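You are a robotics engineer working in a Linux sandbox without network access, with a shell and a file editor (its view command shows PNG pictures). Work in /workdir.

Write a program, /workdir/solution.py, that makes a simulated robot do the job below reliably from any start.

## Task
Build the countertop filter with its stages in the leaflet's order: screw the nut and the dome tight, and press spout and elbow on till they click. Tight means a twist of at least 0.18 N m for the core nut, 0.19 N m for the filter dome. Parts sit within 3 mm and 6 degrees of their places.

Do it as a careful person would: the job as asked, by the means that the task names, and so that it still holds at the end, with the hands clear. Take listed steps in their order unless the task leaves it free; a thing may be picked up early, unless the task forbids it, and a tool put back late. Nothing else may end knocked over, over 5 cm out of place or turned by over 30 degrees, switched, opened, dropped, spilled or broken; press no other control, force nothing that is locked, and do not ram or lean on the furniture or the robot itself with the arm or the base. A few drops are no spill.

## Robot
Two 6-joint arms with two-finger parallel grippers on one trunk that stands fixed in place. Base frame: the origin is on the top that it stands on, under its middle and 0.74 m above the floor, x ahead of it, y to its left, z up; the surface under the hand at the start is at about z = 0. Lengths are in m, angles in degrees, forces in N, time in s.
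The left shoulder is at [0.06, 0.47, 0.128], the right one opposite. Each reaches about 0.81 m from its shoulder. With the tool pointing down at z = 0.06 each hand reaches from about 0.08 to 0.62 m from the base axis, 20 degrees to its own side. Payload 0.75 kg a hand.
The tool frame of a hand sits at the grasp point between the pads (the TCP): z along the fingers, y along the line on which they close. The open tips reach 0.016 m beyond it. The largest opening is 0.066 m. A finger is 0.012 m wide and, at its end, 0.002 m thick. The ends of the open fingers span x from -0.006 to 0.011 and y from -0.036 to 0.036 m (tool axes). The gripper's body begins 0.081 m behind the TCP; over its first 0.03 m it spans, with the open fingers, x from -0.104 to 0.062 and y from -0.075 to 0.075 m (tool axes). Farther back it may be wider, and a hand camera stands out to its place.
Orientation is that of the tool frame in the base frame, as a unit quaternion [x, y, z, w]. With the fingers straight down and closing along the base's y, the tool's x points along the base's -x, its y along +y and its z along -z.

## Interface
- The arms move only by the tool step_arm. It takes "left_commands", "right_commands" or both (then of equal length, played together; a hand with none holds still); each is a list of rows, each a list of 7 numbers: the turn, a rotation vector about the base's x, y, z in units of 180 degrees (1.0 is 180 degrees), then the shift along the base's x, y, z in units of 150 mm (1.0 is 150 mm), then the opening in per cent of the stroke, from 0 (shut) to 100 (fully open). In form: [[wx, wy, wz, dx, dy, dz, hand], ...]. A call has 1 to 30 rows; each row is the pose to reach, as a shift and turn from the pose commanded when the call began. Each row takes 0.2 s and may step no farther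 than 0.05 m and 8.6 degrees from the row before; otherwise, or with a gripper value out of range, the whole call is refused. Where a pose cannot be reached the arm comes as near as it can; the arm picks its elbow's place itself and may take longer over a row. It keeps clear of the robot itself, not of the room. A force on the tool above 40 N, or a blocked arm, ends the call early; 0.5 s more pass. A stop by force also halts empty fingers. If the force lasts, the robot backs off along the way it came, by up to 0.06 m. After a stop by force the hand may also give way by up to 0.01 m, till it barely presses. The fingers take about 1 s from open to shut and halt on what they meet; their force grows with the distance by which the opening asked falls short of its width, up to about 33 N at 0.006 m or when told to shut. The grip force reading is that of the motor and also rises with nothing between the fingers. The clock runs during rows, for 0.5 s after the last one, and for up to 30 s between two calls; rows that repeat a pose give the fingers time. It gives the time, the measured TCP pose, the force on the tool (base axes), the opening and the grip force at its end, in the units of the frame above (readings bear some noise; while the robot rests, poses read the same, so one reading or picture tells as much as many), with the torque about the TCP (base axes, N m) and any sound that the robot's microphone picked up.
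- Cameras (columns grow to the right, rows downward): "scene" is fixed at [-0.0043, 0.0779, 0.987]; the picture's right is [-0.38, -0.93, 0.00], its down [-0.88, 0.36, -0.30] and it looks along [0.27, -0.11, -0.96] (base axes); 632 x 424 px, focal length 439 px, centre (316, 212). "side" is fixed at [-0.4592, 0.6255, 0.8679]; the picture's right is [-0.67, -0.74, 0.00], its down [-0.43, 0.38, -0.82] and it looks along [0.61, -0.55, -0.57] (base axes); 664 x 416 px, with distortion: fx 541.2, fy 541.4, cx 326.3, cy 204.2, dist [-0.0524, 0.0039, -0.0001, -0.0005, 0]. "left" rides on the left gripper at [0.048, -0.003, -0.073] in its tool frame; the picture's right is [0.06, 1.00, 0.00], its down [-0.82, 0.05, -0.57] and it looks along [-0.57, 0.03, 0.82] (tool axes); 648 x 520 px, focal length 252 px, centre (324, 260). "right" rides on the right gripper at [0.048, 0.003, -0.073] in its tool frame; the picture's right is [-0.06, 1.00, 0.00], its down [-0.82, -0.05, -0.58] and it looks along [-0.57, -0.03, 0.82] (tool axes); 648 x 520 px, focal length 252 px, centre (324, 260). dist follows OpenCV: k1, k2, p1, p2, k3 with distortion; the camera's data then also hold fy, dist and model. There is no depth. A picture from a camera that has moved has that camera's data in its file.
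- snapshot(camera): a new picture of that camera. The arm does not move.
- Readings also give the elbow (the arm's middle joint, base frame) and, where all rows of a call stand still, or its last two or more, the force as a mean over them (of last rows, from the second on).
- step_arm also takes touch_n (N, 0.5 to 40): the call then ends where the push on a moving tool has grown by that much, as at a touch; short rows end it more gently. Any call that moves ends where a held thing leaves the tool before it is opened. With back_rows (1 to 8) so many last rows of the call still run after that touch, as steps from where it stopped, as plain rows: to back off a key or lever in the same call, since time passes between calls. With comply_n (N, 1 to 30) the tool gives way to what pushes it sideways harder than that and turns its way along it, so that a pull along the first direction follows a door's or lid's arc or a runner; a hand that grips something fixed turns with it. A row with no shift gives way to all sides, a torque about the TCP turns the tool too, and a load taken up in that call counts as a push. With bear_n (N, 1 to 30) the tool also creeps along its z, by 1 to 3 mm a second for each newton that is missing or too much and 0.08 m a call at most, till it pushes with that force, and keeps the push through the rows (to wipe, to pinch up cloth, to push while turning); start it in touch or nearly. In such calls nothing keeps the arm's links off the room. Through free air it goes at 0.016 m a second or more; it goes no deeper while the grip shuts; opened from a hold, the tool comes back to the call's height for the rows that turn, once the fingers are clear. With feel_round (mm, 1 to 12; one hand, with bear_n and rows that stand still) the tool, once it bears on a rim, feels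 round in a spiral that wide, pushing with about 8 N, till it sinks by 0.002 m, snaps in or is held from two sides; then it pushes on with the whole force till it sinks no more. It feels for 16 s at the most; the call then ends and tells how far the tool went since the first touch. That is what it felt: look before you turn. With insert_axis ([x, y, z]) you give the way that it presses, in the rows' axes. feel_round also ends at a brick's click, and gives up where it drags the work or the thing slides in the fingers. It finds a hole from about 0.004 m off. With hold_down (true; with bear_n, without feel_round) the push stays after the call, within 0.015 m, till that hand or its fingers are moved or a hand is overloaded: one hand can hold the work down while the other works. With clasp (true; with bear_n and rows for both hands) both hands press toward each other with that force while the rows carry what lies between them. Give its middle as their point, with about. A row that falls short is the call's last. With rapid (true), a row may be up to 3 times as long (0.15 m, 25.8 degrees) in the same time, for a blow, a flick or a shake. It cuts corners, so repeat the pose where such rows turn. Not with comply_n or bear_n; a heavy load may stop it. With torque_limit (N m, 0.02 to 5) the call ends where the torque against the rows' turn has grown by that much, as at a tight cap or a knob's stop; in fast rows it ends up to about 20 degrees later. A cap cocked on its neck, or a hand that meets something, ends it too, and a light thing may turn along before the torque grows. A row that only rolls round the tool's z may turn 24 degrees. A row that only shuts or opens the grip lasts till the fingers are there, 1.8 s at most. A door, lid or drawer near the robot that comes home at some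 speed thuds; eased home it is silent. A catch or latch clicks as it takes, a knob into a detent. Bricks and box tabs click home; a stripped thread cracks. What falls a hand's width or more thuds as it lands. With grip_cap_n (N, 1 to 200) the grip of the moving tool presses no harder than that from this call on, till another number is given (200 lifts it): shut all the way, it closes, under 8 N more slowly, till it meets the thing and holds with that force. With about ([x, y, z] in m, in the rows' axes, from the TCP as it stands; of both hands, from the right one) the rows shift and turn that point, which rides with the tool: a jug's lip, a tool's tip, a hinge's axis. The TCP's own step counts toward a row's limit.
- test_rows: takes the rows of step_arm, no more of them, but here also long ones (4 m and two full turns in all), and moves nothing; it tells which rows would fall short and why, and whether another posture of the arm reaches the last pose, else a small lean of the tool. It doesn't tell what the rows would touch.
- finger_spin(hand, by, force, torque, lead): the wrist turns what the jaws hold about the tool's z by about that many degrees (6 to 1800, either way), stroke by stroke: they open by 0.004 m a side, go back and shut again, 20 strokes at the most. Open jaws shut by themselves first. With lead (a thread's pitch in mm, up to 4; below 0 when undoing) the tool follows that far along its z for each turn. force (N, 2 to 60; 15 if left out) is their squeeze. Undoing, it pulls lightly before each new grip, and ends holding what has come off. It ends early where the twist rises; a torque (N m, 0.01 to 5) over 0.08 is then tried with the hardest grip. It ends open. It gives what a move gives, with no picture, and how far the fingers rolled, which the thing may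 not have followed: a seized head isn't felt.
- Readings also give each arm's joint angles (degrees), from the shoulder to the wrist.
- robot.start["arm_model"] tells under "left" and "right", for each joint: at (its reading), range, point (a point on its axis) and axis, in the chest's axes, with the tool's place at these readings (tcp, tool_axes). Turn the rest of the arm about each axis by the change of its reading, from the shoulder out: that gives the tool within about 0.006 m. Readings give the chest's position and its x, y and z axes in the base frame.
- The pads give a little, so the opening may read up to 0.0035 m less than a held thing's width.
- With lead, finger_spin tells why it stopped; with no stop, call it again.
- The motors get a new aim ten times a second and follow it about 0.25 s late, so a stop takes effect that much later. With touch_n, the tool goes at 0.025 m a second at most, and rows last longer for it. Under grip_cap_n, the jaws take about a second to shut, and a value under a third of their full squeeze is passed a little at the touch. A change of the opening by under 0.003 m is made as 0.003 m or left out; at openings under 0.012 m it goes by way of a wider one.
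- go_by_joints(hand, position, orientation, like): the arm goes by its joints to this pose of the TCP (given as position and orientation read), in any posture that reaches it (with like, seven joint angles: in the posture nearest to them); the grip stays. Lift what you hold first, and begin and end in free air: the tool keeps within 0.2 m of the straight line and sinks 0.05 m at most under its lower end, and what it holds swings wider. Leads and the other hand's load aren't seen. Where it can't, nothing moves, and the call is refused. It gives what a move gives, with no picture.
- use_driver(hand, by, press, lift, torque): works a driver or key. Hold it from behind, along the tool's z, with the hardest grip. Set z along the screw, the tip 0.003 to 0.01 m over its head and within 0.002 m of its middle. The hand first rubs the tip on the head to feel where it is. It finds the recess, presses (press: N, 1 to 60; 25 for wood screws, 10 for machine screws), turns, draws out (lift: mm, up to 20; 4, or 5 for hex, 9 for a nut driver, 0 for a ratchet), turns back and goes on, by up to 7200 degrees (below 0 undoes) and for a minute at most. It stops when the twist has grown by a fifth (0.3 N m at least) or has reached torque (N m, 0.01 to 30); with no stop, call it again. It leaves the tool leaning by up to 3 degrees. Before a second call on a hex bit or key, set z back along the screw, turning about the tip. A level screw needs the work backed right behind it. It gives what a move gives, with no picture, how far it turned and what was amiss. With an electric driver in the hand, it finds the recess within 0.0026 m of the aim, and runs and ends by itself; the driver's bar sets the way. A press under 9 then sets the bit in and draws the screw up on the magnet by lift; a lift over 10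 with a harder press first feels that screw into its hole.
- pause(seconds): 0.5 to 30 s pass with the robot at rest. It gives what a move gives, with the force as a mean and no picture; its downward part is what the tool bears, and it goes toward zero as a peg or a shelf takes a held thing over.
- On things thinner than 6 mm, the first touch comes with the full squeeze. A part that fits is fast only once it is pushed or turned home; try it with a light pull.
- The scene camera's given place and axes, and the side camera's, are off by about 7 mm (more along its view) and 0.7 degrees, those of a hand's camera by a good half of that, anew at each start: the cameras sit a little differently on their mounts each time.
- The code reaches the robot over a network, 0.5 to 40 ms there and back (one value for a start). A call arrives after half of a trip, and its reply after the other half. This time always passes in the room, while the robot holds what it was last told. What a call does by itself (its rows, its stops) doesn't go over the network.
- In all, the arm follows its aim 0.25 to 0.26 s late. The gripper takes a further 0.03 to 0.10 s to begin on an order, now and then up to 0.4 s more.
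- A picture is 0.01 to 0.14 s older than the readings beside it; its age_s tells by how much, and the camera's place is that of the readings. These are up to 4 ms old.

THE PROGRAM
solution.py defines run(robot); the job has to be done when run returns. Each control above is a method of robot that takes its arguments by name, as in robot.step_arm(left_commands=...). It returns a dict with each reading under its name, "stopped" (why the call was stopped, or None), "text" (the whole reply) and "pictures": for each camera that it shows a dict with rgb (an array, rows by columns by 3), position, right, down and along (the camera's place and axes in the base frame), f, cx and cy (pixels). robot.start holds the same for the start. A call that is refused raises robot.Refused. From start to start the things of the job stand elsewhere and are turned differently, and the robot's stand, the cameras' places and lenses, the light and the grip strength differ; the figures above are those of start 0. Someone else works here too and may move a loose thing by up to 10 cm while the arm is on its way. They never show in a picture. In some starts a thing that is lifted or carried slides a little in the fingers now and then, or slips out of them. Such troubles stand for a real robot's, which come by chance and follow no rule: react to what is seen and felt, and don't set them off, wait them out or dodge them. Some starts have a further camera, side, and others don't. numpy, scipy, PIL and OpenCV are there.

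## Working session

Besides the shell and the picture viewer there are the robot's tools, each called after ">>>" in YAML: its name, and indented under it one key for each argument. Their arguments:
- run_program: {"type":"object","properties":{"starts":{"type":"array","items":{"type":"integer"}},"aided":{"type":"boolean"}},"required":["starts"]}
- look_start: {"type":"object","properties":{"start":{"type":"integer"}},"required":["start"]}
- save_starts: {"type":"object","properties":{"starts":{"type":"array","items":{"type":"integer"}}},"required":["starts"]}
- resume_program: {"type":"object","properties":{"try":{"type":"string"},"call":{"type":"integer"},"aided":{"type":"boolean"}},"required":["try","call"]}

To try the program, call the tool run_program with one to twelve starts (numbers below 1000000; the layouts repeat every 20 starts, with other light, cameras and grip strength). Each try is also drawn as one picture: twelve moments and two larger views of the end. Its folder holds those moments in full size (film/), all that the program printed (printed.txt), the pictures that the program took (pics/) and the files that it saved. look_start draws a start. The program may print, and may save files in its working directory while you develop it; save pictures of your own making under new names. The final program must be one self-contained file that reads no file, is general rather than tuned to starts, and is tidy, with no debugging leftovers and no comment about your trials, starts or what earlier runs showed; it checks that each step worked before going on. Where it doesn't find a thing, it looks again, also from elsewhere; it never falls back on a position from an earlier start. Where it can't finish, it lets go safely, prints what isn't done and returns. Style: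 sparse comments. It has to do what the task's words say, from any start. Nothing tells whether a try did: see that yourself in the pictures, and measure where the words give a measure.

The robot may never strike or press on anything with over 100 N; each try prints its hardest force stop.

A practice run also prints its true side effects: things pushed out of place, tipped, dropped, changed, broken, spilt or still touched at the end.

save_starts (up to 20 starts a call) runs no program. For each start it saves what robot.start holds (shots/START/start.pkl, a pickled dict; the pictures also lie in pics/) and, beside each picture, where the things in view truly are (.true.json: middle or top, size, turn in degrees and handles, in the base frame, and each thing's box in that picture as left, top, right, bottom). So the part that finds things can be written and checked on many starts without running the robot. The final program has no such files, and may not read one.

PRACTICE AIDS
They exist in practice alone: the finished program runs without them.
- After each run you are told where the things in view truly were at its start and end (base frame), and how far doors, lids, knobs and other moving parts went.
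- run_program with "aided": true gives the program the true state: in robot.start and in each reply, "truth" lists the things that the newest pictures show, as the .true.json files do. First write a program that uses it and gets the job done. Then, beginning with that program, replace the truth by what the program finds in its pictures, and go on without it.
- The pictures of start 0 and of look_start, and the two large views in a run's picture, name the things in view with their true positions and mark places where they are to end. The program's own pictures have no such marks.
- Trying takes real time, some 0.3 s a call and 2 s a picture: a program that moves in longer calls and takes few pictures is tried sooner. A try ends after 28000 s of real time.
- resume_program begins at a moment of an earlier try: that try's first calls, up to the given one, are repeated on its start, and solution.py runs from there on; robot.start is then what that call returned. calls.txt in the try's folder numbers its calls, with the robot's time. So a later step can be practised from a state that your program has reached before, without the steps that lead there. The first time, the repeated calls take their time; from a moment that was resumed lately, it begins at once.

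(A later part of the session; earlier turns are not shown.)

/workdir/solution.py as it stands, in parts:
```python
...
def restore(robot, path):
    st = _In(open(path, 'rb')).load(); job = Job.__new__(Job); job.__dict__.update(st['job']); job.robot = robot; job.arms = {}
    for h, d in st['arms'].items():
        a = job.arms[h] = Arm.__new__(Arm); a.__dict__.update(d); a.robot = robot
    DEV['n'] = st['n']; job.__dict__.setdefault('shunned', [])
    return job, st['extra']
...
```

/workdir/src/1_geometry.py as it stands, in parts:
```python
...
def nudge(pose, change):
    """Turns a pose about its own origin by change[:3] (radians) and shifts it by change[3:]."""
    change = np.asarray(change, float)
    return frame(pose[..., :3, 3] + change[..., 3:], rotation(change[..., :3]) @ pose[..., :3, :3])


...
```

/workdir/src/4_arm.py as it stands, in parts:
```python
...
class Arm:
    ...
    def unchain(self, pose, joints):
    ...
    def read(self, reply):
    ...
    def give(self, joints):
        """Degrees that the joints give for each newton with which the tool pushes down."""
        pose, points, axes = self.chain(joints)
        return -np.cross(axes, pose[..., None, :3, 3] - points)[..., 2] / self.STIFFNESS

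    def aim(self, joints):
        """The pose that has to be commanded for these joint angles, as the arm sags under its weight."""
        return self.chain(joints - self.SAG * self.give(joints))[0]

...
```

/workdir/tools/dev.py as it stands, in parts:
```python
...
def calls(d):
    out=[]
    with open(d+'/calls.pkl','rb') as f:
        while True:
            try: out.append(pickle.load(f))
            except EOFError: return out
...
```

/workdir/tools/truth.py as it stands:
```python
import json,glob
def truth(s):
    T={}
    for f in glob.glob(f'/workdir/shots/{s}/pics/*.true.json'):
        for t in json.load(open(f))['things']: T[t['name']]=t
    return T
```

```bash
cd /workdir; cat src/3_vision.py; cat exp/n1.py; cat tools/dev.py tools/pics.py tools/sim.py tools/ed.py; ls runs runs/025*
```

```text
class View:
    """One picture, with the pose of its camera (x right, y down, z along)."""

    def __init__(self, picture):
        axes = np.c_[picture['right'], picture['down'], picture['along']]
        self.place = frame(picture['position'], Rotation.from_matrix(axes).as_matrix())
        self.focal, self.centre = picture['f'], np.array([picture['cx'], picture['cy']]) - 0.5
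        self.image = cv2.GaussianBlur(picture['rgb'].astype(np.float32), (0, 0), 0.7)
        self.free = np.zeros(self.image.shape[:2], bool)
        self.free[4:-4, 4:-4] = True
        self.cache = {}

    def pixels(self, points):
        """Projects points that are given in the camera's own frame."""
        return points[..., :2] / np.maximum(points[..., 2:], 1e-3) * self.focal + self.centre

    def project(self, points):
        return self.pixels(transform(inverse(self.place), points))

    def index(self, pixels):
        rows, columns = self.free.shape
        return (np.clip(pixels[..., 1] + 0.5, 0, rows - 1).astype(int),
                np.clip(pixels[..., 0] + 0.5, 0, columns - 1).astype(int))

    def cover(self, points, margin=3):
        """Leaves out the part of the picture that lies behind the hull of these points."""
        mask = np.zeros(self.free.shape, np.uint8)
        hull = cv2.convexHull(np.clip(self.project(points), -5000, 5000).astype(np.int32))
        cv2.fillConvexPoly(mask, hull, 1)
        self.free &= cv2.dilate(mask, np.ones((2 * margin + 1,) * 2, np.uint8)) == 0

    def edge_field(self, blur):
        """Edge strength (0 to 1) times the unit number at twice the angle of the edge's normal."""
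        if blur not in self.cache:
            smooth = cv2.GaussianBlur(self.image, (0, 0), blur)
            slope = cv2.Sobel(smooth, cv2.CV_32F, 1, 0) + 1j * cv2.Sobel(smooth, cv2.CV_32F, 0, 1)
            field = (slope ** 2).sum(2) * (blur * 0.31 / (smooth.mean(2) + 25)) ** 2
            self.cache[blur] = (field / (np.abs(field) + 0.02)).astype(np.complex64)
        return self.cache[blur]

    def likeness(self, colour):
        if colour not in self.cache:
            red, green, blue = np.moveaxis(np.log(cv2.GaussianBlur(self.image, (0, 0), 1.0) + 10), 2, 0)
            mean, tolerance = np.float32(COLOURS[colour])
            off = (np.dstack([red - green, blue - green, green]) - mean) / tolerance
            self.cache[colour] = 1 / (1 + (off ** 2).sum(2) / 6) ** 3
        return self.cache[colour]


def outline(edges, local):
    """Edge points, normals of their planes of sight and visibility, in the camera's frame."""
    points = transform(local, edges[:, :3])
    across = unit(np.cross(points, rotate(local, edges[:, 3:6])))
    sight = unit(points)
    facing = points[..., 2] > 0.015
    for normal in (edges[:, 6:9], edges[:, 9:12]):
        facing &= (rotate(local, normal) * sight).sum(-1) < 0.96 - np.linalg.norm(normal, axis=1)
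    sine = np.minimum(edges[:, 12:] / np.linalg.norm(points, axis=-1, keepdims=True), 0.9)
    return points + edges[:, 12:] * (across * np.sqrt(1 - sine ** 2) - sight * sine), across, facing


def hidden(points, eye, solids):
    steps = np.r_[0.002:0.02:0.002, 0.02:0.16:0.004][:, None, None]
    samples = points + steps * unit(eye - points)
    behind = np.zeros(len(points), bool)
    for a, b, radius in solids:
        axis = unit(b - a)
        along = (samples - a) @ axis
        aside = np.linalg.norm(samples - a - along[..., None] * axis, axis=-1)
        behind |= ((along > 3e-4) & (along < np.linalg.norm(b - a) - 3e-4) & (aside < radius - 6e-4)).any(0)
    return behind


def colour_match(view, shape, poses):
    local = (inverse(view.place) @ poses).astype(np.float32)
    total = np.ones(len(poses))
    for colour, spots in shape.spots.items():
        points = transform(local, spots[:, :3])
        at = view.index(view.pixels(points))
        seen = ((rotate(local, spots[:, 3:]) * unit(points)).sum(-1) < -0.15) & view.free[at]
        total *= ((view.likeness(colour)[at] * seen).sum(1) + 0.25) / (seen.sum(1) + 1)
    return total ** (1 / max(len(shape.spots), 1))


def edge_match(view, edges, poses, blur):
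    scores = []
    for chunk in np.array_split(poses, 1 + len(poses) * len(edges) // 200000):
        points, across, facing = outline(edges.astype(np.float32), (inverse(view.place) @ chunk).astype(np.float32))
        at = view.index(view.pixels(points))
        normal = unit(across[..., :2])
        agree = (view.edge_field(blur)[at] * (normal[..., 0] - 1j * normal[..., 1]) ** 2).real
        seen = facing & view.free[at]
        scores.append((agree * seen).sum(1) / np.maximum(seen.sum(1), 0.5 * facing.sum(1) + 1))
    return np.maximum(np.concatenate(scores), 0)


def match(views, shape, poses, size, samples=100):
    """How well each of the poses fits the pictures, overlooking errors of about this size."""
    total = np.zeros(len(poses))
    for view in views:
        shown = outline(shape.edges, inverse(view.place) @ poses[::1 + len(poses) // 12])[2].any(0)
        edges = np.random.default_rng(0).permutation(shape.edges[shown])[:samples]
        distance = np.linalg.norm(poses[:, :3, 3].mean(0) - view.place[:3, 3])
        blur = float(np.clip(np.round(size * view.focal / distance), 1, 5))
        colour = colour_match(view, shape, poses)
        likely = colour > 0.35 * colour.max()
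        total[likely] += edge_match(view, edges, poses[likely], blur) * colour[likely]
    return total / len(views)


def search(views, shape, guess, sigma, count=1500):
    """Likely poses about a guess, by random sampling in rounds that narrow down."""
    random = np.random.default_rng(0)
    changes, likely = np.zeros((1, 6)), []
    for scale, size in ((1, 0.002), (0.4, 0.0013), (0.15, 0.0007)):
        trials = changes[random.integers(len(changes), size=count)] + scale * random.normal(size=(count, 6))
        trials = np.r_[changes, trials]
        scores = match(views, shape, nudge(guess, trials * sigma), size) * np.exp(-0.01 * (trials ** 2).sum(1))
        changes = trials[np.argsort(-scores)[:8]]
        likely = [*changes[:1 if likely else 3], *likely]
    return nudge(guess, np.array(likely) * sigma)


def nearest_edges(view, pixels, normals, width):
    """Offsets along the normals to the most likely edges, and those edges' contrast."""
    steps = np.arange(-width - 1.5, width + 1.6, 0.5)
    profile = 0
    for aside in (-1, 0, 1):
        grid = pixels[:, None] + steps[:, None] * normals[:, None] + aside * normals[:, None, ::-1] * [1, -1]
        profile += cv2.remap(view.image, grid.astype(np.float32), None, cv2.INTER_CUBIC,
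                             borderMode=cv2.BORDER_REPLICATE) / 3
    slope = np.linalg.norm(profile[:, 2:] - profile[:, :-2], axis=2) / (profile.mean((1, 2))[:, None] + 25)
    before, here, after, steps = slope[:, :-2], slope[:, 1:-1], slope[:, 2:], steps[2:-2]
    merit = ((here >= before) & (here > after)) * np.sqrt(here) * np.exp(-0.5 * (steps / width) ** 2)
    best = np.arange(len(pixels)), merit.argmax(1)
    bend = np.minimum(before[best] - 2 * here[best] + after[best], -1e-9)
    offsets = steps[best[1]] + np.clip(0.25 * (before[best] - after[best]) / bend, -0.5, 0.5)
    return offsets, here[best] * (merit[best] > 0)


class Fit:
    """A pose drawn onto the edges in the pictures; quality is the share of edges that were found."""

    def __init__(self, views, shape, start, sigma, prior=None, widths=(5, 3, 2, 2)):
        prior = start if prior is None else prior
        self.pose, self.quality, self.colour, self.count = start, 0.0, 0.0, 0
        for width in widths:
            rows = [row for view in views if (row := self.measure(view, shape, width))]
            if not rows:
                return
            slopes, offsets, weights = map(np.concatenate, zip(*rows))
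            slopes, change = slopes * sigma, np.zeros(6)
            for k in range(6):
                scale = max(0.4, 0.5 * width * 0.7 ** k)
                robust = weights / (1 + ((offsets - slopes @ change) / scale) ** 2) ** 2 / 0.36
                normal = slopes.T @ (slopes * robust[:, None]) + np.eye(6)
                change = np.linalg.solve(normal, slopes.T @ (robust * offsets) + gap(self.pose, prior) / sigma)
            self.pose = nudge(self.pose, change * sigma)
        self.count = len(offsets)
        self.quality = np.mean((np.abs(offsets - slopes @ change) < 1.0) & (weights > 0.08))
        self.information = normal / np.outer(sigma, sigma)
        self.colour = max(colour_match(view, shape, self.pose[None])[0] for view in views)

    def measure(self, view, shape, width):
        local = inverse(view.place) @ self.pose
        points, across, seen = outline(shape.edges, local)
        pixels = view.pixels(points)
        seen &= view.free[view.index(pixels)]
        seen[seen] = ~hidden(transform(inverse(local), points[seen]), inverse(local)[:3, 3], shape.solids)
        if not seen.any():
            return None
        points, across = points[seen], across[seen]
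        offsets, contrast = nearest_edges(view, pixels[seen], unit(across[:, :2]), width)
        gain = view.focal / points[:, 2] / np.linalg.norm(across[:, :2], axis=1)
        pull = rotate(view.place, across * gain[:, None])
        arms = transform(view.place, points) - self.pose[:3, 3]
        self.marks = getattr(self, 'marks', {}); self.marks[id(view)] = pixels[seen], offsets, contrast  #D
        return np.c_[np.cross(arms, pull), pull], offsets, np.clip(contrast / 0.12, 0, 1) ** 2


def refine(views, shape, guess, sigma, count=1500, slack=1):
    starts = [*search(views, shape, guess, sigma, count), guess]
    return max((Fit(views, shape, start, slack * sigma, guess) for start in starts), key=lambda fit: fit.quality)


def scan(view, shape, low, high, height, yaws, step, keep=4):
    """The best upright poses, well apart, of a thing that stands in this rectangle."""
    xs, ys = np.meshgrid(np.arange(low[0], high[0], step), np.arange(low[1], high[1], step))
    places = np.c_[xs.ravel(), ys.ravel(), np.full(xs.size, height)]
    middle = shape.edges[:, :3].mean(0)[2] * Z
    places = places[view.free[view.index(view.project(places + middle))]]
    if not len(places):
        return []
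    poses = np.concatenate([upright(places, yaw) for yaw in yaws])
    if shape.spots:
        colour = np.concatenate([colour_match(view, shape, c) for c in np.array_split(poses, 1 + len(poses) // 20000)])
        poses = poses[np.argsort(-colour)[:20000]]
    scores = match([view], shape, poses, step / 2, 110)
    found = []
    while len(found) < keep and scores.max() > 0:
        best = poses[scores.argmax()]
        found.append((scores.max(), best))
        scores[np.linalg.norm(poses[:, :3, 3] - best[:3, 3], axis=1) < 0.02] = 0
    return found
def run(robot):
    job, ex = restore(robot, '/workdir/runs/023_start16/ck_280_core_nut_above.pkl')
    arm, yaw = job.arms['right'], ex['yaw']
    def tell(tag):
        log(tag, 1000 * arm.tool[:3, 3], 'tilt', np.degrees(arm.tool[:2, 2]), 'j5 %.1f' % arm.joints[5], arm.force, arm.reply['right_ft_torque'], 1000 * arm.width)
    def centre(level):
        t = arm.tool
        arm.settle(pointing(job.base[:3, 3] + (level + 0.0195) * Z, heading(t[:, 1]) - 90, 0), 0.001, 0.002, 1.0)
    arm.lower(job.over(0.154, yaw), 5, 0.005)
    tell('down'); level = 0.157; turned_ = 0
    for k in range(9):
        j = arm.joints[5]
        stopped = arm.roll(165, torque_limit=0.12); tell('fwd')
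        level -= (arm.joints[5] - j) / 360 * 0.00125
        truly(robot, 'scene', 'nut')
        arm.grip(0.038)
        if stopped: break
        arm.roll(-165); tell('back')
        centre(level)
        arm.grip(0, 12)
    job.see_base(arm.look())
    for limit in (0.15, 0.22, 0.3, 0.4):
        arm.roll(0); centre(0.15); arm.grip(0); tell('grip')
        stopped = arm.roll(88, 3, torque_limit=limit); tell('fwd %.2f' % limit)
        truly(robot, 'right', 'nut', 'filter base')
        arm.grip(0.038)
import glob,pickle,json,time,sys,os
for _f in sorted(glob.glob('/workdir/src/[1-9]_*.py')): exec(compile(open(_f).read(),_f,'exec'))
exec(open("/workdir/src/0_dev.txt").read()); DEV["out"]="/workdir/v"
exec(open('/workdir/tools/truth.py').read())
def draw(v,shape=None,pose=None,fit=None,sc=2,crop=None,pad=25,size=None):
    im=np.clip(v.image[...,::-1],0,255).astype(np.uint8); im=im.copy(); im[~v.free]//=2
    if fit is not None and id(v) in getattr(fit,'marks',{}): px,off,g=fit.marks[id(v)]; good=(np.abs(off)<1)&(g>0.034)
    elif shape is not None:
        P,a,seen=outline(shape.edges,inverse(v.place)@pose); px=v.pixels(P)[seen]; good=np.ones(len(px),bool)
    else: px=np.zeros((0,2)); good=[]
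    H,W=v.free.shape
    if crop=='auto':
        crop=(0,0,W,H) if not len(px) else (int(np.clip(px[:,0].min()-pad,0,W-10)),int(np.clip(px[:,1].min()-pad,0,H-10)),int(np.clip(px[:,0].max()+pad,10,W)),int(np.clip(px[:,1].max()+pad,10,H)))
    if crop is None: crop=(0,0,W,H)
    im=im[crop[1]:crop[3],crop[0]:crop[2]]
    if size: sc=size/max(im.shape[:2])
    im=cv2.resize(im,None,fx=sc,fy=sc,interpolation=cv2.INTER_CUBIC)
    for p,gd in zip(px,good): cv2.circle(im,tuple(map(int,((p-crop[:2]+0.5)*sc-0.5).round())),1,(0,255,0) if gd else (0,0,255),-1)
    return im
def grid(ims,cols,out='/workdir/v/a.png',labels=None):
    h=max(i.shape[0] for i in ims); w=max(i.shape[1] for i in ims)
    M=np.zeros(((len(ims)+cols-1)//cols*h,cols*w,3),np.uint8)
    for k,i in enumerate(ims):
        M[k//cols*h:k//cols*h+i.shape[0],k%cols*w:k%cols*w+i.shape[1]]=i
        if labels: cv2.putText(M,str(labels[k]),(k%cols*w+2,k//cols*h+12),0,0.42,(0,255,255),1)
    cv2.imwrite(out,M)
def loadlog(d): return pickle.load(open(d+'/log.pkl','rb'))
def calls(d):
    out=[]
    with open(d+'/calls.pkl','rb') as f:
        while True:
            try: out.append(pickle.load(f))
            except EOFError: return out
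def decode(r):
    r=dict(r)
    if 'pictures' in r: r['pictures']={c:dict(p,rgb=cv2.imdecode(p['rgb'],1)) for c,p in r['pictures'].items()}
    return r
class Fake:
    class Refused(Exception): pass
    def __init__(s,start): s.start=start
class Replay:
    class Refused(Exception): pass
    class End(BaseException): pass
    def __init__(s,d):
        s.L=calls(d); s.start=decode(s.L[0][2]); s.i=0
    def __getattr__(s,name):
        def call(**k):
            s.i+=1; DEV['n']=s.i
            if s.i>=len(s.L): raise Replay.End()
            if s.L[s.i][0]!=name: print('mismatch',s.i,name,s.L[s.i][0]); raise Replay.End()
            return decode(s.L[s.i][2])
        return call
def replay(d,f=None):
    os.system('rm -rf /workdir/v/log.txt /workdir/v/fits'); import traceback
    try: (f or run)(Replay(d))
    except (Exception,Replay.End):
        tb=sys.exc_info()[2]; traceback.print_exc(limit=-1); fr=[]
        while tb: fr.append(tb.tb_frame); tb=tb.tb_next
        return {x.f_code.co_name:x.f_locals for x in fr}
def scatter(series,title='',size=(400,300)):
    im=np.full((size[1],size[0],3),255,np.uint8); X_=np.concatenate([s[0] for s in series]); Y_=np.concatenate([s[1] for s in series])
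    x0,x1,y0,y1=X_.min(),X_.max(),Y_.min(),Y_.max(); f=lambda x,y:(int(10+(x-x0)/(x1-x0+1e-9)*(size[0]-20)),int(size[1]-10-(y-y0)/(y1-y0+1e-9)*(size[1]-40)))
    cv2.line(im,f(0,y0),f(0,y1),(200,200,200)); cv2.line(im,f(x0,0),f(x1,0),(200,200,200))
    for s,c in zip(series,[(200,0,0),(0,0,220),(0,150,0),(0,150,200),(150,0,150)]):
        for x,y in zip(*s): cv2.circle(im,f(x,y),2,c,-1)
    cv2.putText(im,'%s x[%.2f,%.2f] y[%.2f,%.2f]'%(title,x0,x1,y0,y1),(2,14),0,0.42,(0,0,0),1); return im
def viewat(d,ck,i,side,off=0):
    L=calls(d); job,_=restore(None,ck); a=job.arms[side]
    j=i-off-1
    while side+'_opening' not in L[j][2]: j-=1
    a.read(L[j][2])
    class R:
        def snapshot(s,camera): return decode(L[i-off][2])
    a.robot=R(); return job,a,a.look()
# usage: pics.py run_dir call[,call...] [x0,y0,x1,y1] [scale] [cols]
exec(open('/workdir/tools/dev.py').read())
d='/workdir/runs/'+sys.argv[1]; L=calls(d); off=int(os.environ.get('OFF',0))
box=[int(a) for a in sys.argv[3].split(',')] if len(sys.argv)>3 and sys.argv[3]!='-' else None
sc=float(sys.argv[4]) if len(sys.argv)>4 else 1; ims=[]; ids=sys.argv[2].split(',')
for i in ids:
    im=list(decode(L[int(i)-off][2])['pictures'].values())[0]['rgb'][...,::-1]
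    if box: im=im[box[1]:box[3],box[0]:box[2]]
    ims.append(cv2.resize(im,None,fx=sc,fy=sc,interpolation=cv2.INTER_CUBIC if sc>1 else cv2.INTER_AREA))
grid(ims,int(sys.argv[5]) if len(sys.argv)>5 else min(len(ims),3),labels=ids)
# crude dry run: ideal robot with backlash, vision stubbed; only to catch exceptions and bad plans
exec(open('/workdir/tools/dev.py').read())
import traceback
st0=pickle.load(open('/workdir/shots/0/start.pkl','rb'))
PIC={c:dict(p) for c,p in st0['pictures'].items()}
class Sim:
    class Refused(Exception): pass
    def __init__(s,start):
        s.start=start; s.A={h:Arm(Fake(start),h) for h in('left','right')}
        s.cmd={h:a.reading for h,a in s.A.items()}; s.q={h:a.joints for h,a in s.A.items()}; s.qc=dict(s.q); s.w={h:0.066 for h in s.A}; s.t=0; s.text=''
    def reply(s):
        r=dict(t=s.t,stopped=None,text=s.text); s.text=''
        for h,a in s.A.items():
            P=a.chain(s.q[h])[0]; j=np.zeros(7); j[a.JOINTS]=s.q[h]
            r.update({h+'_position':P[:3,3],h+'_orientation':Rotation.from_matrix(P[:3,:3]).as_quat(),h+'_joint angles':j,h+'_force':[0,0,0],h+'_ft_torque':[0,0,0],h+'_opening':s.w[h],h+'_gripper_force':0})
        DEV['t']=float(s.t); DEV['n']+=1
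        return r
    def step_arm(s,**k):
        for h,a in s.A.items():
            rows=k.get(h+'_commands')
            if rows is None: continue
            assert len(rows)<=30; P0=s.cmd[h]; prev=P0
            for r in np.array(rows):
                P=nudge(P0,np.r_[r[:3]*np.pi,r[3:6]*0.15]); g=gap(prev,P); prev=P
                if np.linalg.norm(g[3:])>0.05 or np.degrees(np.linalg.norm(g[:3]))>8.6: print('REFUSED',g); raise s.Refused('step')
                s.qc[h]=a.unchain(P,s.qc[h])[0]; s.q[h]=np.clip(s.q[h],s.qc[h]-a.SLACK,s.qc[h]+a.SLACK)
                assert 0<=r[6]<=100.001
                s.w[h]=r[6]/100*0.066 if r[6]>0 else NOW[0].width-0.001; s.t+=0.2
            s.cmd[h]=P; s.t+=0.6
            if NOW[0] in (SPOUT,ELBOW) and JOB[0].held and a.chain(s.q[h])[0][2,3]+JOB[0].grasp[2,3]*0 and (JOB[0].arms[h].tool_at(s.q[h])@JOB[0].grasp)[2,3]<0.0295 and np.linalg.norm((JOB[0].arms[h].tool_at(s.q[h])@JOB[0].grasp-JOB[0].base@NOW[0].seat)[:2,3])<0.01: s.text='sound: a click'
        return s.reply()
    def finger_spin(s,**k): s.t+=20; s.text=SPUN; return s.reply()
    def pause(s,**k): return s.reply()
    def snapshot(s,camera):
        p=dict(PIC[camera])
        if camera in s.A:
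            a=s.A[camera]; C=a.chain(s.q[camera])[0]@a.given_mount; p.update(position=C[:3,3],right=C[:3,0],down=C[:3,1],along=C[:3,2])
        return dict(pictures={camera:p},text='',stopped=None)
SPUN='the twist rose to 0.3 N m'
NOW=[SEAL]; JOB=[None]; TR={}
class Fit:
    def __init__(s,views,shape,start,sigma,prior=None,**k):
        s.pose=start; s.quality=.9; s.count=150; s.colour=.8; s.information=np.diag(spread(.1,.3)**-2.)
def search(views,shape,guess,sigma,count=0): return [guess]
def match(views,shape,poses,*a): return -np.linalg.norm(gap(poses,TR[SPOUT]),axis=1)
def scan(view,shape,low,high,height,yaws,step,keep=4):
    for p in PARTS:
        if shape is p.shape or (p is SPOUT and shape is SOCKET): return [(0.6,TR[p])]
    return [(0.6,TR['base'])]
def note(*a): pass
def truly(*a): pass
def checkpoint(job,tag,**k): log('=====',tag)
Arm.find_mount=lambda s: True
_pick=Job.pick
def pick(s,arm,part): NOW[0]=part; JOB[0]=s; return _pick(s,arm,part)
Job.pick=pick
for a in sys.argv[1:]:
    if a.endswith('.py'): exec(open(a).read())
for s in [int(a) for a in sys.argv[1:] if a.isdigit()] or range(20):
    T=truth(s); os.system('rm -f /workdir/v/log.txt'); DEV['n']=0; NOW[0]=SEAL
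    TR['base']=upright(T['filter base']['centre'][:2]+[0],T['filter base']['yaw'])
    for p in PARTS:
        t=T.get(p.name) or dict(centre=[0.42,0.19,0],yaw=0)
        TR[p]=upright(t['centre'][:2]+[p.rests],t['yaw'])@frame(0.0256*Y if p is SPOUT else 0.009*X if p is ELBOW else ORIGIN)
    t0=time.time(); sim=Sim(pickle.load(open('/workdir/shots/%d/start.pkl'%s,'rb')))
    try: run(sim)
    except Exception: traceback.print_exc(limit=-3)
    L=open('/workdir/v/log.txt').read().split('\n'); os.system('cp /workdir/v/log.txt /workdir/v/sim%d.txt'%s)
    tight=[l[:4]+l.split('margin')[1].split()[0] for l in L if 'margin -' in l]; plans=[l.split()[-1] for l in L if ' plan ' in l]
    print(s,'calls',DEV['n'],'t %.0f'%sim.t,'cpu %.0f'%(time.time()-t0),'tight',tight,'plans',' '.join(plans),[l[10:] for l in L if 'TROUBLE' in l][:3],flush=True)
def sub(f,a,b):
    f='/workdir/src/'+[x for x in __import__('os').listdir('/workdir/src') if x.startswith(str(f))][0]
    t=open(f).read(); assert t.count(a)==1,(f,a[:80],t.count(a)); open(f,'w').write(t.replace(a,b))
runs:
002_start3
003_start3
004_start3
005_start0
005_start1
005_start16
005_start9
006_start0
007_start0
008_start1
009_start0
010_start0
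011_start0
012_start0
013_start0
014_start0
015_start0
016_start0
017_start0
018_start0
019_start0
020_start0
021_start0
021_start3
022_start0
022_start1
022_start16
022_start3
023_start16
023_start3
024_start16
025_start16

runs/025_start16:
calls.pkl
calls.txt
film
film.png
fits
log.txt
pics
printed.txt
solution.py
trace.pkl
```

```bash
cd /workdir; cut -c1-230 runs/025_start16/log.txt | head -90; cat runs/025_start16/printed.txt | head -40; ls runs/025_start16/pics | head -30
```

```text
280   0.0    lower 16.71 push 0.3 [-0.02  0.65] [ 0.16 -0.64  0.04] [ -8.3 -13.   -5.6] 28.20
281 430.1    lower 12.04 push 0.2 [-0.93 -1.11] [-0.46  0.15  0.04] [10.7 14.8  4.3] 28.20
282 431.4    lower 9.34 push 1.5 [0.46 0.5 ] [-0.31  0.09  0.04] [ 9.1 12.8  4.5] 28.20
283 432.8    lower 4.26 push -0.0 [ 1.14 -0.4 ] [ 0.05  0.14 -0.21] [1.6 1.3 3.2] 28.20
284 434.1    lower 2.58 push 1.5 [ 0.74 -0.2 ] [ 0.15 -0.07 -0.06] [ -8.2 -11.3   0.3] 28.20
284 434.1 down [368.06 -47.27 174.59] tilt [1.53 0.84] j5 2.7 [ -8.2 -11.3   0.3] [0.06, -0.1, 0.02] 28.20
285 437.0 fwd [368.54 -49.06 173.59] tilt [ 1.02 -0.06] j5 164.5 [-7.3 -9.2 -1.5] [0.07, -0.15, 0.13] 28.20
286 437.0    TRUE core nut [0.373, -0.051, 0.164] yaw 119.00 tilt 0 [0.157, 0.171]
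288 442.3 back [372.73 -50.36 166.57] tilt [ 0.72 -0.63] j5 -163.9 [7.5 9.8 6.9] [0.05, -0.01, -0.14] 37.80
293 447.0    settle 5 [ 0.25  0.84 -0.54] [-0.45  0.36 -0.01]
295 453.6 fwd [369.68 -45.93 174.63] tilt [-0.17  0.24] j5 164.1 [6.  7.4 4.6] [0.02, 0.24, 0.13] 27.20
296 453.6    TRUE core nut [0.373, -0.051, 0.163] yaw 151.00 tilt 0 [0.156, 0.17]
298 458.2 back [373.32 -47.85 167.42] tilt [ 0.1  -0.59] j5 -164.5 [11.  14.8  3.8] [-0.09, -0.02, -0.13] 38.40
301 461.0    settle 3 [-0.3  -0.35  1.58] [-0.13  0.45 -0.62]
303 467.4 fwd [369.57 -47.22 172.3 ] tilt [-0.14  0.4 ] j5 164.2 [10.  13.5  3.9] [-0.04, 0.26, 0.11] 26.20
304 467.4    TRUE core nut [0.373, -0.051, 0.161] yaw -178.00 tilt 0 [0.154, 0.168]
306 471.9 back [371.81 -49.05 173.49] tilt [0.57 0.17] j5 -164.0 [5.6 8.1 1.4] [0.02, -0.04, -0.08] 38.40
310 475.6    settle 4 [-0.84  0.34  1.16] [ 0.2  -0.15 -0.11]
312 480.7 fwd [372.62 -45.91 170.23] tilt [-0.92 -0.28] j5 164.7 [8.1 9.7 7.2] [-0.1, 0.14, 0.15] 26.20
313 480.7    TRUE core nut [0.376, -0.052, 0.16] yaw -132.00 tilt 0 [0.153, 0.167]
315 485.2 back [374.47 -46.63 165.89] tilt [-0.7  -0.74] j5 -164.0 [10.9 14.1  5.2] [-0.15, -0.02, -0.08] 38.40
317 487.0    settle 2 [ 0.55  0.24 -1.12] [-0.2  -0.04 -0.15]
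319 492.9 fwd [372.13 -47.5  170.17] tilt [-0.61  0.08] j5 164.4 [5.4 7.6 4.1] [0.0, 0.22, 0.12] 26.20
320 492.9    TRUE core nut [0.376, -0.052, 0.159] yaw -89.00 tilt 0 [0.152, 0.166]
322 497.4 back [373.38 -46.83 166.52] tilt [-0.48 -0.31] j5 -164.2 [4.9 5.1 0.9] [0.03, -0.07, -0.06] 38.40
328 503.0    settle 5 [-1.05  0.45 -1.49] [ 0.13  0.06 -0.25]
330 510.0 fwd [376.43 -47.28 170.13] tilt [0.08 0.28] j5 164.3 [ 9.7 11.7  5.3] [-0.03, 0.22, 0.13] 26.20
331 510.0    TRUE core nut [0.379, -0.053, 0.158] yaw -43.00 tilt 0 [0.151, 0.165]
333 514.5 back [373.7  -47.24 166.13] tilt [-0.16 -0.56] j5 -164.0 [ 9.6 14.4  5.3] [-0.17, -0.08, -0.11] 38.40
339 520.0    settle 5 [-1.26  0.26  1.56] [1.   0.   0.15]
341 525.5 fwd [360.89 -43.41 172.32] tilt [-0.91 -1.28] j5 164.0 [5.3 5.3 1.9] [-0.18, 0.1, 0.12] 26.20
342 525.5    TRUE core nut [0.365, -0.045, 0.161] yaw 2.00 tilt 3 [0.153, 0.169]
344 530.1 back [359.69 -40.36 174.8 ] tilt [ 0.09 -0.5 ] j5 -163.8 [-0.5 -0.7 -1.6] [0.03, -0.11, -0.11] 38.40
350 536.4    settle 5 [ 4.87 -2.13  2.27] [ 0.39 -0.7  -0.64]
352 544.1 fwd [375.71 -48.99 169.94] tilt [-0.11  0.15] j5 164.3 [10.4 14.5  5. ] [-0.02, 0.11, 0.1] 0.00
353 544.1    TRUE core nut [0.403, -0.048, 0.157] yaw 29.00 tilt 0 [0.15, 0.164]
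355 549.0 back [395.06 -65.8  184.04] tilt [1.48 0.22] j5 -164.0 [10.9  2.2  8.1] [0.07, 0.2, -0.18] 37.10
361 555.5    settle 5 [-6.03  4.28  1.4 ] [0.15 0.46 1.17]
363 566.7 fwd [365.27 -47.56 162.88] tilt [ 0.11 -0.56] j5 164.4 [ -9.1 -13.   -3.1] [0.01, -0.14, 0.09] 0.00
364 566.7    TRUE core nut [0.395, -0.041, 0.157] yaw -66.00 tilt 0 [0.15, 0.164]
366 571.5 back [396.97 -71.52 169.21] tilt [ 1.4  -1.48] j5 -164.2 [  1.3 -12.8   2.2] [0.17, 0.02, -0.23] 36.50
372 578.7    settle 5 [-6.74  3.27  3.96] [0.34 0.65 1.78]
374 580.8 base q 0.19 n 429 c 0.09 [372.47 -52.15  -0.47] tilt [0.05 0.07] yaw 95.1 moved [ 3.31 -5.03 -0.25]
374 580.8 cpu 1.75
Traceback (most recent call last):
  File "solution.py", line 1370, in run
    try: _run(Recorder(robot))
         ~~~~^^^^^^^^^^^^^^^^^
  File "solution.py", line 1360, in run
    job.see_base(arm.look())
    ~~~~~~~~~~~~^^^^^^^^^^^^
  File "solution.py", line 1006, in see_base
    raise Trouble('the base is not where it was')
<run_path>.Trouble: the base is not where it was
323_right.json
323_right.png
329_scene.json
329_scene.png
339_scene.json
339_scene.png
347_scene.json
347_scene.png
356_scene.json
356_scene.png
363_scene.json
363_scene.png
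374_scene.json
374_scene.png
385_scene.json
385_scene.png
396_scene.json
396_scene.png
407_scene.json
407_scene.png
417_right.json
417_right.png
```

View /workdir/runs/025_start16/film.png

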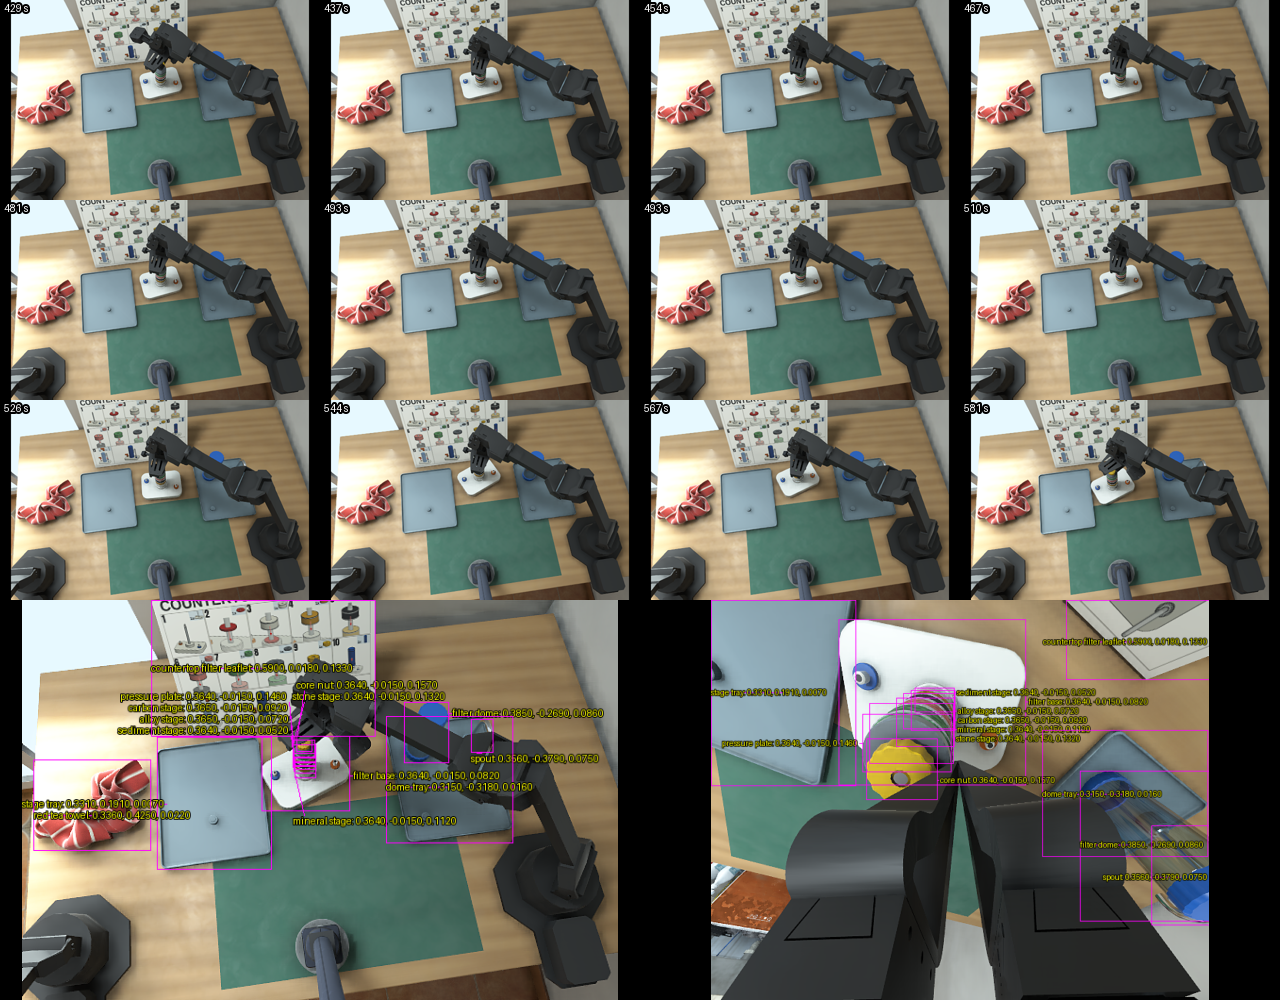

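```bash
cd /workdir; cat > v/t.py <<'E'
exec(open('/workdir/tools/dev.py').read())
L=calls('runs/025_start16'); job,_=restore(None,'runs/023_start16/ck_280_core_nut_above.pkl'); a=job.arms['right']
cmd=a.aim(a.joints+a.lead+a.strain); q=a.joints.copy()
for i,(name,k,r) in enumerate(L[1:75]):
    if name!='step_arm': continue
    rows=np.array(k['right_commands']); cmd=nudge(cmd,np.r_[rows[-1,:3]*np.pi,rows[-1,3:6]*.15]); a.read(r)
    q=a.unchain(cmd,a.joints)[0]
    print(281+i,len(rows),'t %.1f'%r['t'],'turn %4.0f'%(rows[-1,2]*180),'w %2.0f'%(1000*a.width),'j',a.joints,'cmd-j',q-a.joints+a.SAG*a.give(a.joints),'F',a.force,r['right_ft_torque'])
E
python3 v/t.py
```

```text
281 4 t 430.1 turn    0 w 28 j [53.79 34.22 47.96 -0.26 94.23  2.63] cmd-j [ 0.37 -0.6   0.28 -0.26  0.39  0.15] F [10.7 14.8  4.3] [-0.07, 0.07, -0.06]
282 4 t 431.4 turn    0 w 28 j [53.82 33.64 49.48 -0.31 93.44  2.67] cmd-j [ 0.4  -0.16 -0.04 -0.37  0.57  0.12] F [ 9.1 12.8  4.5] [-0.05, 0.14, -0.04]
283 4 t 432.8 turn    0 w 28 j [54.04 33.84 50.12 -0.56 92.88  2.61] cmd-j [ 0.21  1.31 -0.35 -0.22  0.75  0.18] F [1.6 1.3 3.2] [-0.08, 0.11, 0.09]
284 4 t 434.1 turn   -1 w 28 j [53.95 34.02 50.12 -0.45 92.89  2.68] cmd-j [-0.48  1.13  0.42  0.02 -0.02  0.16] F [ -8.2 -11.3   0.3] [0.06, -0.1, 0.02]
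285 8 t 437.0 turn -162 w 28 j [ 54.04  35.2   48.25  -0.56  94.52 164.46] cmd-j [-0.67 -0.8   3.61  0.44 -3.01  0.62] F [-7.3 -9.2 -1.5] [0.07, -0.15, 0.13]
287 1 t 438.8 turn    0 w 38 j [ 54.05  35.29  48.1   -0.42  94.66 164.74] cmd-j [-0.69 -0.89  3.76  0.3  -3.15  0.33] F [0.9 2.3 0.8] [-0.11, -0.01, -0.04]
288 15 t 442.3 turn  330 w 38 j [  53.56   36.23   47.79   -0.68   94.57 -163.89] cmd-j [ 0.1  -1.72  3.87 -0.23 -2.88 -0.52] F [7.5 9.8 6.9] [0.05, -0.01, -0.14]
289 2 t 443.3 turn    1 w 38 j [  54.57   36.18   45.71   -0.69   96.71 -164.1 ] cmd-j [ 0.22 -1.23  2.54 -0.24 -2.79  0.18] F [ -6.8 -10.4  -5.2] [0.14, -0.02, 0.06]
290 2 t 444.2 turn   -2 w 38 j [  53.63   36.82   44.45    0.05   96.96 -163.87] cmd-j [-0.28 -1.39  3.38 -0.03 -3.29  0.42] F [-10.4 -12.9  -5.1] [0.03, -0.09, 0.08]
291 2 t 445.1 turn    1 w 38 j [  53.76   36.67   45.41    0.06   95.99 -163.36] cmd-j [ 0.37 -2.92  4.21 -0.05 -3.12  0.11] F [12.1 14.2  3.8] [-0.09, -0.01, 0.07]
292 2 t 446.1 turn   -0 w 38 j [  53.9    35.84   46.72    0.06   95.51 -163.48] cmd-j [ 0.27 -2.59  3.77 -0.05 -3.    0.26] F [11.5 14.2  4.9] [-0.07, 0.03, 0.12]
293 2 t 447.0 turn   -0 w 38 j [  53.69   35.77   46.73    0.26   95.44 -163.67] cmd-j [-0.23 -0.96  2.72 -0.24 -2.66  0.04] F [-10.6 -12.3  -4.3] [0.01, -0.11, -0.1]
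294 1 t 448.5 turn    0 w 27 j [  53.62   36.26   46.04    0.19   95.56 -163.61] cmd-j [-0.15 -1.44  3.41 -0.17 -2.77 -0.02] F [-4.  -4.  -0.7] [0.08, -0.1, -0.02]
295 15 t 453.6 turn -328 w 27 j [ 53.7   36.78  45.28   0.58  96.37 164.09] cmd-j [-0.52 -1.9   4.06  0.21 -3.47  0.65] F [6.  7.4 4.6] [0.02, 0.24, 0.13]
297 1 t 454.6 turn    0 w 38 j [ 53.69  36.7   45.83   0.5   95.68 164.79] cmd-j [-0.51 -1.82  3.51  0.3  -2.78 -0.05] F [ 7.3 10.8  4.6] [-0.02, 0.14, 0.09]
298 15 t 458.2 turn  329 w 38 j [  53.47   37.4    45.57   -0.16   95.96 -164.51] cmd-j [ 0.04 -2.39  3.52  0.06 -2.84 -0.26] F [11.  14.8  3.8] [-0.09, -0.02, -0.13]
299 2 t 459.1 turn    0 w 38 j [  54.19   36.     44.64    0.11   97.69 -164.38] cmd-j [ 0.36 -2.85  3.36 -0.25 -3.29  0.33] F [ 0.1 -1.6 -4.3] [0.11, -0.01, 0.05]
300 2 t 460.0 turn   -0 w 38 j [  53.8    36.36   45.35    0.12   96.2  -164.77] cmd-j [-0.26 -1.44  4.45 -0.23 -3.57  0.02] F [1.  1.9 3.5] [-0.09, 0.08, -0.09]
301 2 t 461.0 turn   -0 w 38 j [  53.83   36.26   46.5    -0.01   95.38 -164.76] cmd-j [-0.29 -2.77  4.18 -0.1  -3.5   0.01] F [10.2 14.3  4.7] [0.0, 0.04, -0.01]
302 1 t 462.7 turn    0 w 26 j [  53.72   36.02   46.99   -0.01   95.13 -164.76] cmd-j [-0.18 -2.53  3.69 -0.11 -3.26  0.02] F [ 8.3 12.6  3.2] [-0.14, 0.0, -0.09]
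303 15 t 467.4 turn -329 w 26 j [ 53.6   36.16  46.82   0.65  95.3  164.24] cmd-j [-0.41 -2.52  3.61  0.17 -3.17  0.48] F [10.  13.5  3.9] [-0.04, 0.26, 0.11]
305 1 t 468.4 turn    0 w 38 j [ 53.56  36.04  47.03   0.46  95.03 164.58] cmd-j [-0.37 -2.41  3.4   0.36 -2.9   0.13] F [ 9.6 11.9  2.6] [-0.04, 0.1, 0.12]
306 15 t 471.9 turn  329 w 38 j [  53.5    36.04   46.8    -0.08   95.21 -164.01] cmd-j [ 0.   -2.33  3.49  0.05 -2.95 -0.58] F [5.6 8.1 1.4] [0.02, -0.04, -0.08]
307 2 t 472.8 turn    0 w 38 j [  54.31   36.11   46.79   -0.1    95.15 -163.93] cmd-j [ 0.2  -2.38  3.47  0.05 -2.88  0.02] F [11.  13.8  3.6] [-0.05, 0.1, 0.01]
308 2 t 473.7 turn   -0 w 38 j [  53.8    35.96   47.08    0.02   94.95 -164.53] cmd-j [-0.35 -2.32  3.34 -0.05 -2.66 -0.13] F [10.9 15.7  4.1] [-0.17, 0.0, -0.14]
309 2 t 474.6 turn   -1 w 38 j [  53.66   36.38   46.47    0.22   95.84 -164.07] cmd-j [-0.3  -0.9   2.41 -0.01 -2.56  0.47] F [-10.4 -12.5  -4.6] [0.1, -0.04, 0.07]
310 2 t 475.6 turn   -0 w 38 j [  53.62   36.88   45.56    0.28   96.33 -163.95] cmd-j [-0.26 -1.1   2.8  -0.07 -2.85  0.44] F [-10.2 -13.6  -5.8] [0.15, -0.05, 0.09]
311 1 t 477.1 turn    0 w 27 j [  53.46   37.36   44.66    0.41   96.93 -163.73] cmd-j [-0.1  -1.59  3.7  -0.21 -3.45  0.22] F [ 7.2 10.   8.7] [-0.17, 0.17, 0.07]
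312 15 t 480.7 turn -329 w 26 j [ 53.33  38.19  43.64   0.88  97.46 164.75] cmd-j [-0.33 -2.27  4.49  0.31 -3.74  0.19] F [8.1 9.7 7.2] [-0.1, 0.14, 0.15]
314 1 t 481.7 turn    0 w 38 j [ 53.29  38.08  43.94   0.91  97.01 164.8 ] cmd-j [-0.29 -2.17  4.19  0.27 -3.29  0.14] F [7.1 9.8 3.8] [-0.03, 0.12, 0.13]
315 15 t 485.2 turn  330 w 38 j [  53.24   38.6    43.75    0.4    97.19 -163.95] cmd-j [ 0.1  -2.56  4.15 -0.12 -3.25 -0.65] F [10.9 14.1  5.2] [-0.15, -0.02, -0.08]
316 2 t 486.1 turn    1 w 38 j [  54.03   35.51   46.55    0.17   95.95 -164.29] cmd-j [ 0.38 -2.61  3.88 -0.18 -3.23  0.18] F [11.1 14.3  3.3] [-0.04, 0.1, 0.01]
317 2 t 487.0 turn   -2 w 38 j [  53.7    36.25   46.45    0.43   95.69 -163.65] cmd-j [-0.19 -1.08  3.11 -0.15 -3.16  0.32] F [-7.6 -9.1 -2.6] [-0.12, 0.01, 0.1]
318 1 t 488.6 turn    0 w 27 j [  53.26   36.55   46.14    0.4    95.85 -163.58] cmd-j [ 0.24 -1.38  3.42 -0.13 -3.32  0.25] F [-2.8 -3.8  1.8] [-0.04, -0.06, 0.05]
319 15 t 492.9 turn -328 w 26 j [ 53.28  37.1   45.57   0.84  96.15 164.36] cmd-j [-0.11 -1.81  3.77  0.33 -3.4   0.61] F [5.4 7.6 4.1] [0.0, 0.22, 0.12]
321 1 t 493.8 turn    0 w 38 j [ 53.25  37.08  45.63   0.83  95.74 165.06] cmd-j [-0.08 -1.79  3.72  0.35 -2.99 -0.08] F [6.6 7.3 3.7] [-0.02, 0.11, 0.14]
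322 15 t 497.4 turn  330 w 38 j [  53.29   37.79   45.06    0.48   96.2  -164.15] cmd-j [ 0.16 -2.42  4.16 -0.06 -3.34 -0.7 ] F [4.9 5.1 0.9] [0.03, -0.07, -0.06]
323 2 t 498.3 turn    1 w 38 j [  53.91   35.95   46.49    0.54   96.3  -164.61] cmd-j [ 0.5  -2.47  3.42 -0.14 -2.84  0.13] F [10.6 13.9  3.6] [0.03, -0.01, -0.02]
324 2 t 499.2 turn   -2 w 38 j [  53.87   35.98   46.99    0.27   95.38 -164.21] cmd-j [-0.25 -0.69  2.96 -0.3  -2.79  0.6 ] F [-1.9 -2.2  1.5] [-0.1, 0.0, 0.07]
325 2 t 500.1 turn    0 w 38 j [  53.85   36.8    45.86    0.08   95.83 -163.9 ] cmd-j [-0.38 -1.17  2.91 -0.09 -2.9  -0.17] F [-1.8 -2.8 -1.3] [-0.1, 0.09, -0.11]
326 2 t 501.0 turn   -0 w 38 j [  53.7    36.76   45.93    0.08   95.8  -164.04] cmd-j [-0.28 -2.73  3.95 -0.09 -3.18 -0.07] F [10.8 14.8  4.1] [-0.08, 0.07, -0.04]
327 2 t 502.0 turn    0 w 38 j [  53.69   36.27   46.65    0.08   95.57 -164.05] cmd-j [-0.27 -2.53  3.74 -0.09 -3.16 -0.06] F [10.7 15.5  4.1] [-0.1, 0.03, -0.11]
328 2 t 503.0 turn   -0 w 38 j [  53.65   36.69   45.81    0.15   96.08 -164.09] cmd-j [-0.23 -1.49  3.71 -0.16 -3.47 -0.02] F [-4.8 -5.1 -0.6] [-0.06, 0.0, -0.02]
329 1 t 504.5 turn    0 w 27 j [  53.37   36.75   45.83    0.09   95.91 -164.12] cmd-j [ 0.05 -1.55  3.69 -0.1  -3.3   0.01] F [5.  7.2 6.7] [-0.22, 0.04, -0.04]
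330 15 t 510.0 turn -329 w 26 j [ 53.09  37.34  45.16   0.4   95.75 164.27] cmd-j [ 0.03 -1.86  3.88  0.42 -2.67  0.48] F [ 9.7 11.7  5.3] [-0.03, 0.22, 0.13]
332 1 t 511.0 turn    0 w 38 j [ 53.13  37.31  45.75   0.33  95.69 164.46] cmd-j [-0.01 -1.84  3.29  0.49 -2.6   0.29] F [8.8 9.9 2.9] [-0.02, 0.04, 0.07]
333 15 t 514.5 turn  329 w 38 j [  53.39   37.73   45.24    0.07   96.09 -163.99] cmd-j [ 0.06 -2.37  4.01 -0.17 -3.22 -0.44] F [ 9.6 14.4  5.3] [-0.17, -0.08, -0.11]
334 2 t 515.5 turn    0 w 38 j [  53.75   36.31   46.08   -0.07   96.48 -164.12] cmd-j [ 0.68 -2.82  3.98 -0.07 -3.25  0.37] F [12.1 14.8  3.9] [-0.04, 0.09, 0.02]
335 2 t 516.4 turn   -0 w 39 j [  53.76   36.53   46.54   -0.19   96.03 -164.12] cmd-j [ 0.77 -1.23  3.55  0.06 -3.45  0.48] F [ -6.3 -12.1  -2.6] [0.08, -0.03, 0.07]
336 2 t 517.3 turn    0 w 39 j [  53.77   37.17   45.4    -0.22   96.69 -163.76] cmd-j [ 0.9  -1.37  3.22  0.08 -3.64  0.25] F [ -5.3 -12.   -3.1] [-0.14, 0.01, 0.05]
337 2 t 518.2 turn    0 w 39 j [  53.79   37.28   45.17   -0.29   96.72 -163.75] cmd-j [ 1.03 -1.38  3.27  0.15 -3.59  0.38] F [ -8.6 -16.4  -5.8] [0.11, -0.04, 0.05]
338 2 t 519.1 turn   -0 w 39 j [  53.79   37.43   45.25   -0.38   96.55 -163.64] cmd-j [ 1.17 -1.48  3.87  0.24 -3.37  0.43] F [ -6.7 -13.2  -4.6] [0.03, -0.15, 0.08]
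339 2 t 520.0 turn   -0 w 39 j [  53.82   37.46   45.28   -0.32   96.59 -163.47] cmd-j [ 1.33 -3.02  4.21  0.15 -3.67  0.44] F [13.2 12.2  3.3] [-0.04, 0.14, 0.1]
340 1 t 522.0 turn    0 w 27 j [  53.59   37.     45.93   -0.94   96.13 -163.04] cmd-j [ 1.56 -2.56  3.56  0.77 -3.22  0.01] F [8.7 3.8 0.9] [-0.07, 0.11, 0.08]
341 15 t 525.5 turn -328 w 26 j [ 54.75  37.59  44.32   0.31  98.19 163.96] cmd-j [ 0.08 -2.37  3.78  0.4  -3.93  0.8 ] F [5.3 5.3 1.9] [-0.18, 0.1, 0.12]
343 1 t 526.6 turn    0 w 38 j [ 54.82  37.65  44.48   0.18  97.28 164.75] cmd-j [ 0.   -2.42  3.61  0.53 -3.01  0.02] F [ 5.2  6.7 -0.1] [0.03, -0.08, 0.03]
344 15 t 530.1 turn  329 w 38 j [  55.14   37.03   44.81   -0.08   97.04 -163.82] cmd-j [-0.   -1.9   3.45 -0.04 -2.94 -0.92] F [-0.5 -0.7 -1.6] [0.03, -0.11, -0.11]
345 3 t 531.2 turn   -1 w 38 j [  54.51   36.42   45.98    0.2    96.02 -166.26] cmd-j [-1.56 -1.42  3.64 -0.29 -3.16 -0.05] F [ 3.8 12.7  9. ] [-0.26, -0.07, -0.18]
346 2 t 532.1 turn   -2 w 38 j [  54.13   35.92   46.94    0.6    95.15 -165.11] cmd-j [-1.96 -0.81  3.55 -0.71 -3.15  0.19] F [ 1.5 10.  11.3] [-0.28, -0.06, 0.0]
347 2 t 533.0 turn    0 w 38 j [  51.93   36.     47.81    0.01   94.07 -165.57] cmd-j [-0.29 -0.87  3.6  -0.11 -3.02 -0.18] F [0.1 2.5 4.1] [-0.09, 0.02, -0.12]
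348 3 t 534.2 turn    2 w 39 j [  52.32   37.26   47.62   -0.2    94.78 -165.19] cmd-j [ 1.71 -0.44  2.5   0.54 -2.71  0.1 ] F [ -7.4 -15.3  -2.3] [0.03, -0.09, 0.05]
349 3 t 535.3 turn    1 w 38 j [  55.57   37.1    46.84    0.93   95.35 -164.99] cmd-j [-0.12 -2.44  2.71 -0.18 -3.01 -0.1 ] F [ 2.3  3.1 -2.9] [-0.17, -0.09, -0.05]
350 3 t 536.4 turn   -2 w 38 j [  54.16   36.74   46.9     0.62   95.61 -165.34] cmd-j [-1.16 -2.71  3.34 -0.69 -3.6  -0.23] F [ 1.   4.7 -0.3] [0.04, 0.11, -0.18]
351 1 t 539.4 turn    0 w  0 j [  53.24   35.98   47.18    0.24   95.1  -165.69] cmd-j [-0.23 -1.95  3.06 -0.32 -3.1   0.12] F [-2.1 -0.7 -2.7] [-0.03, -0.01, -0.08]
352 15 t 544.1 turn -330 w  0 j [ 53.01  36.99  45.81   0.48  95.67 164.3 ] cmd-j [-0.36 -2.83  4.22  0.4  -3.44  0.52] F [10.4 14.5  5. ] [-0.02, 0.11, 0.1]
354 1 t 545.4 turn    0 w 37 j [ 54.43  36.58  46.13   1.32  95.44 164.73] cmd-j [-1.78 -2.41  3.89 -0.45 -3.22  0.09] F [ 5.3 14.5  4.7] [-0.07, 0.0, 0.11]
```

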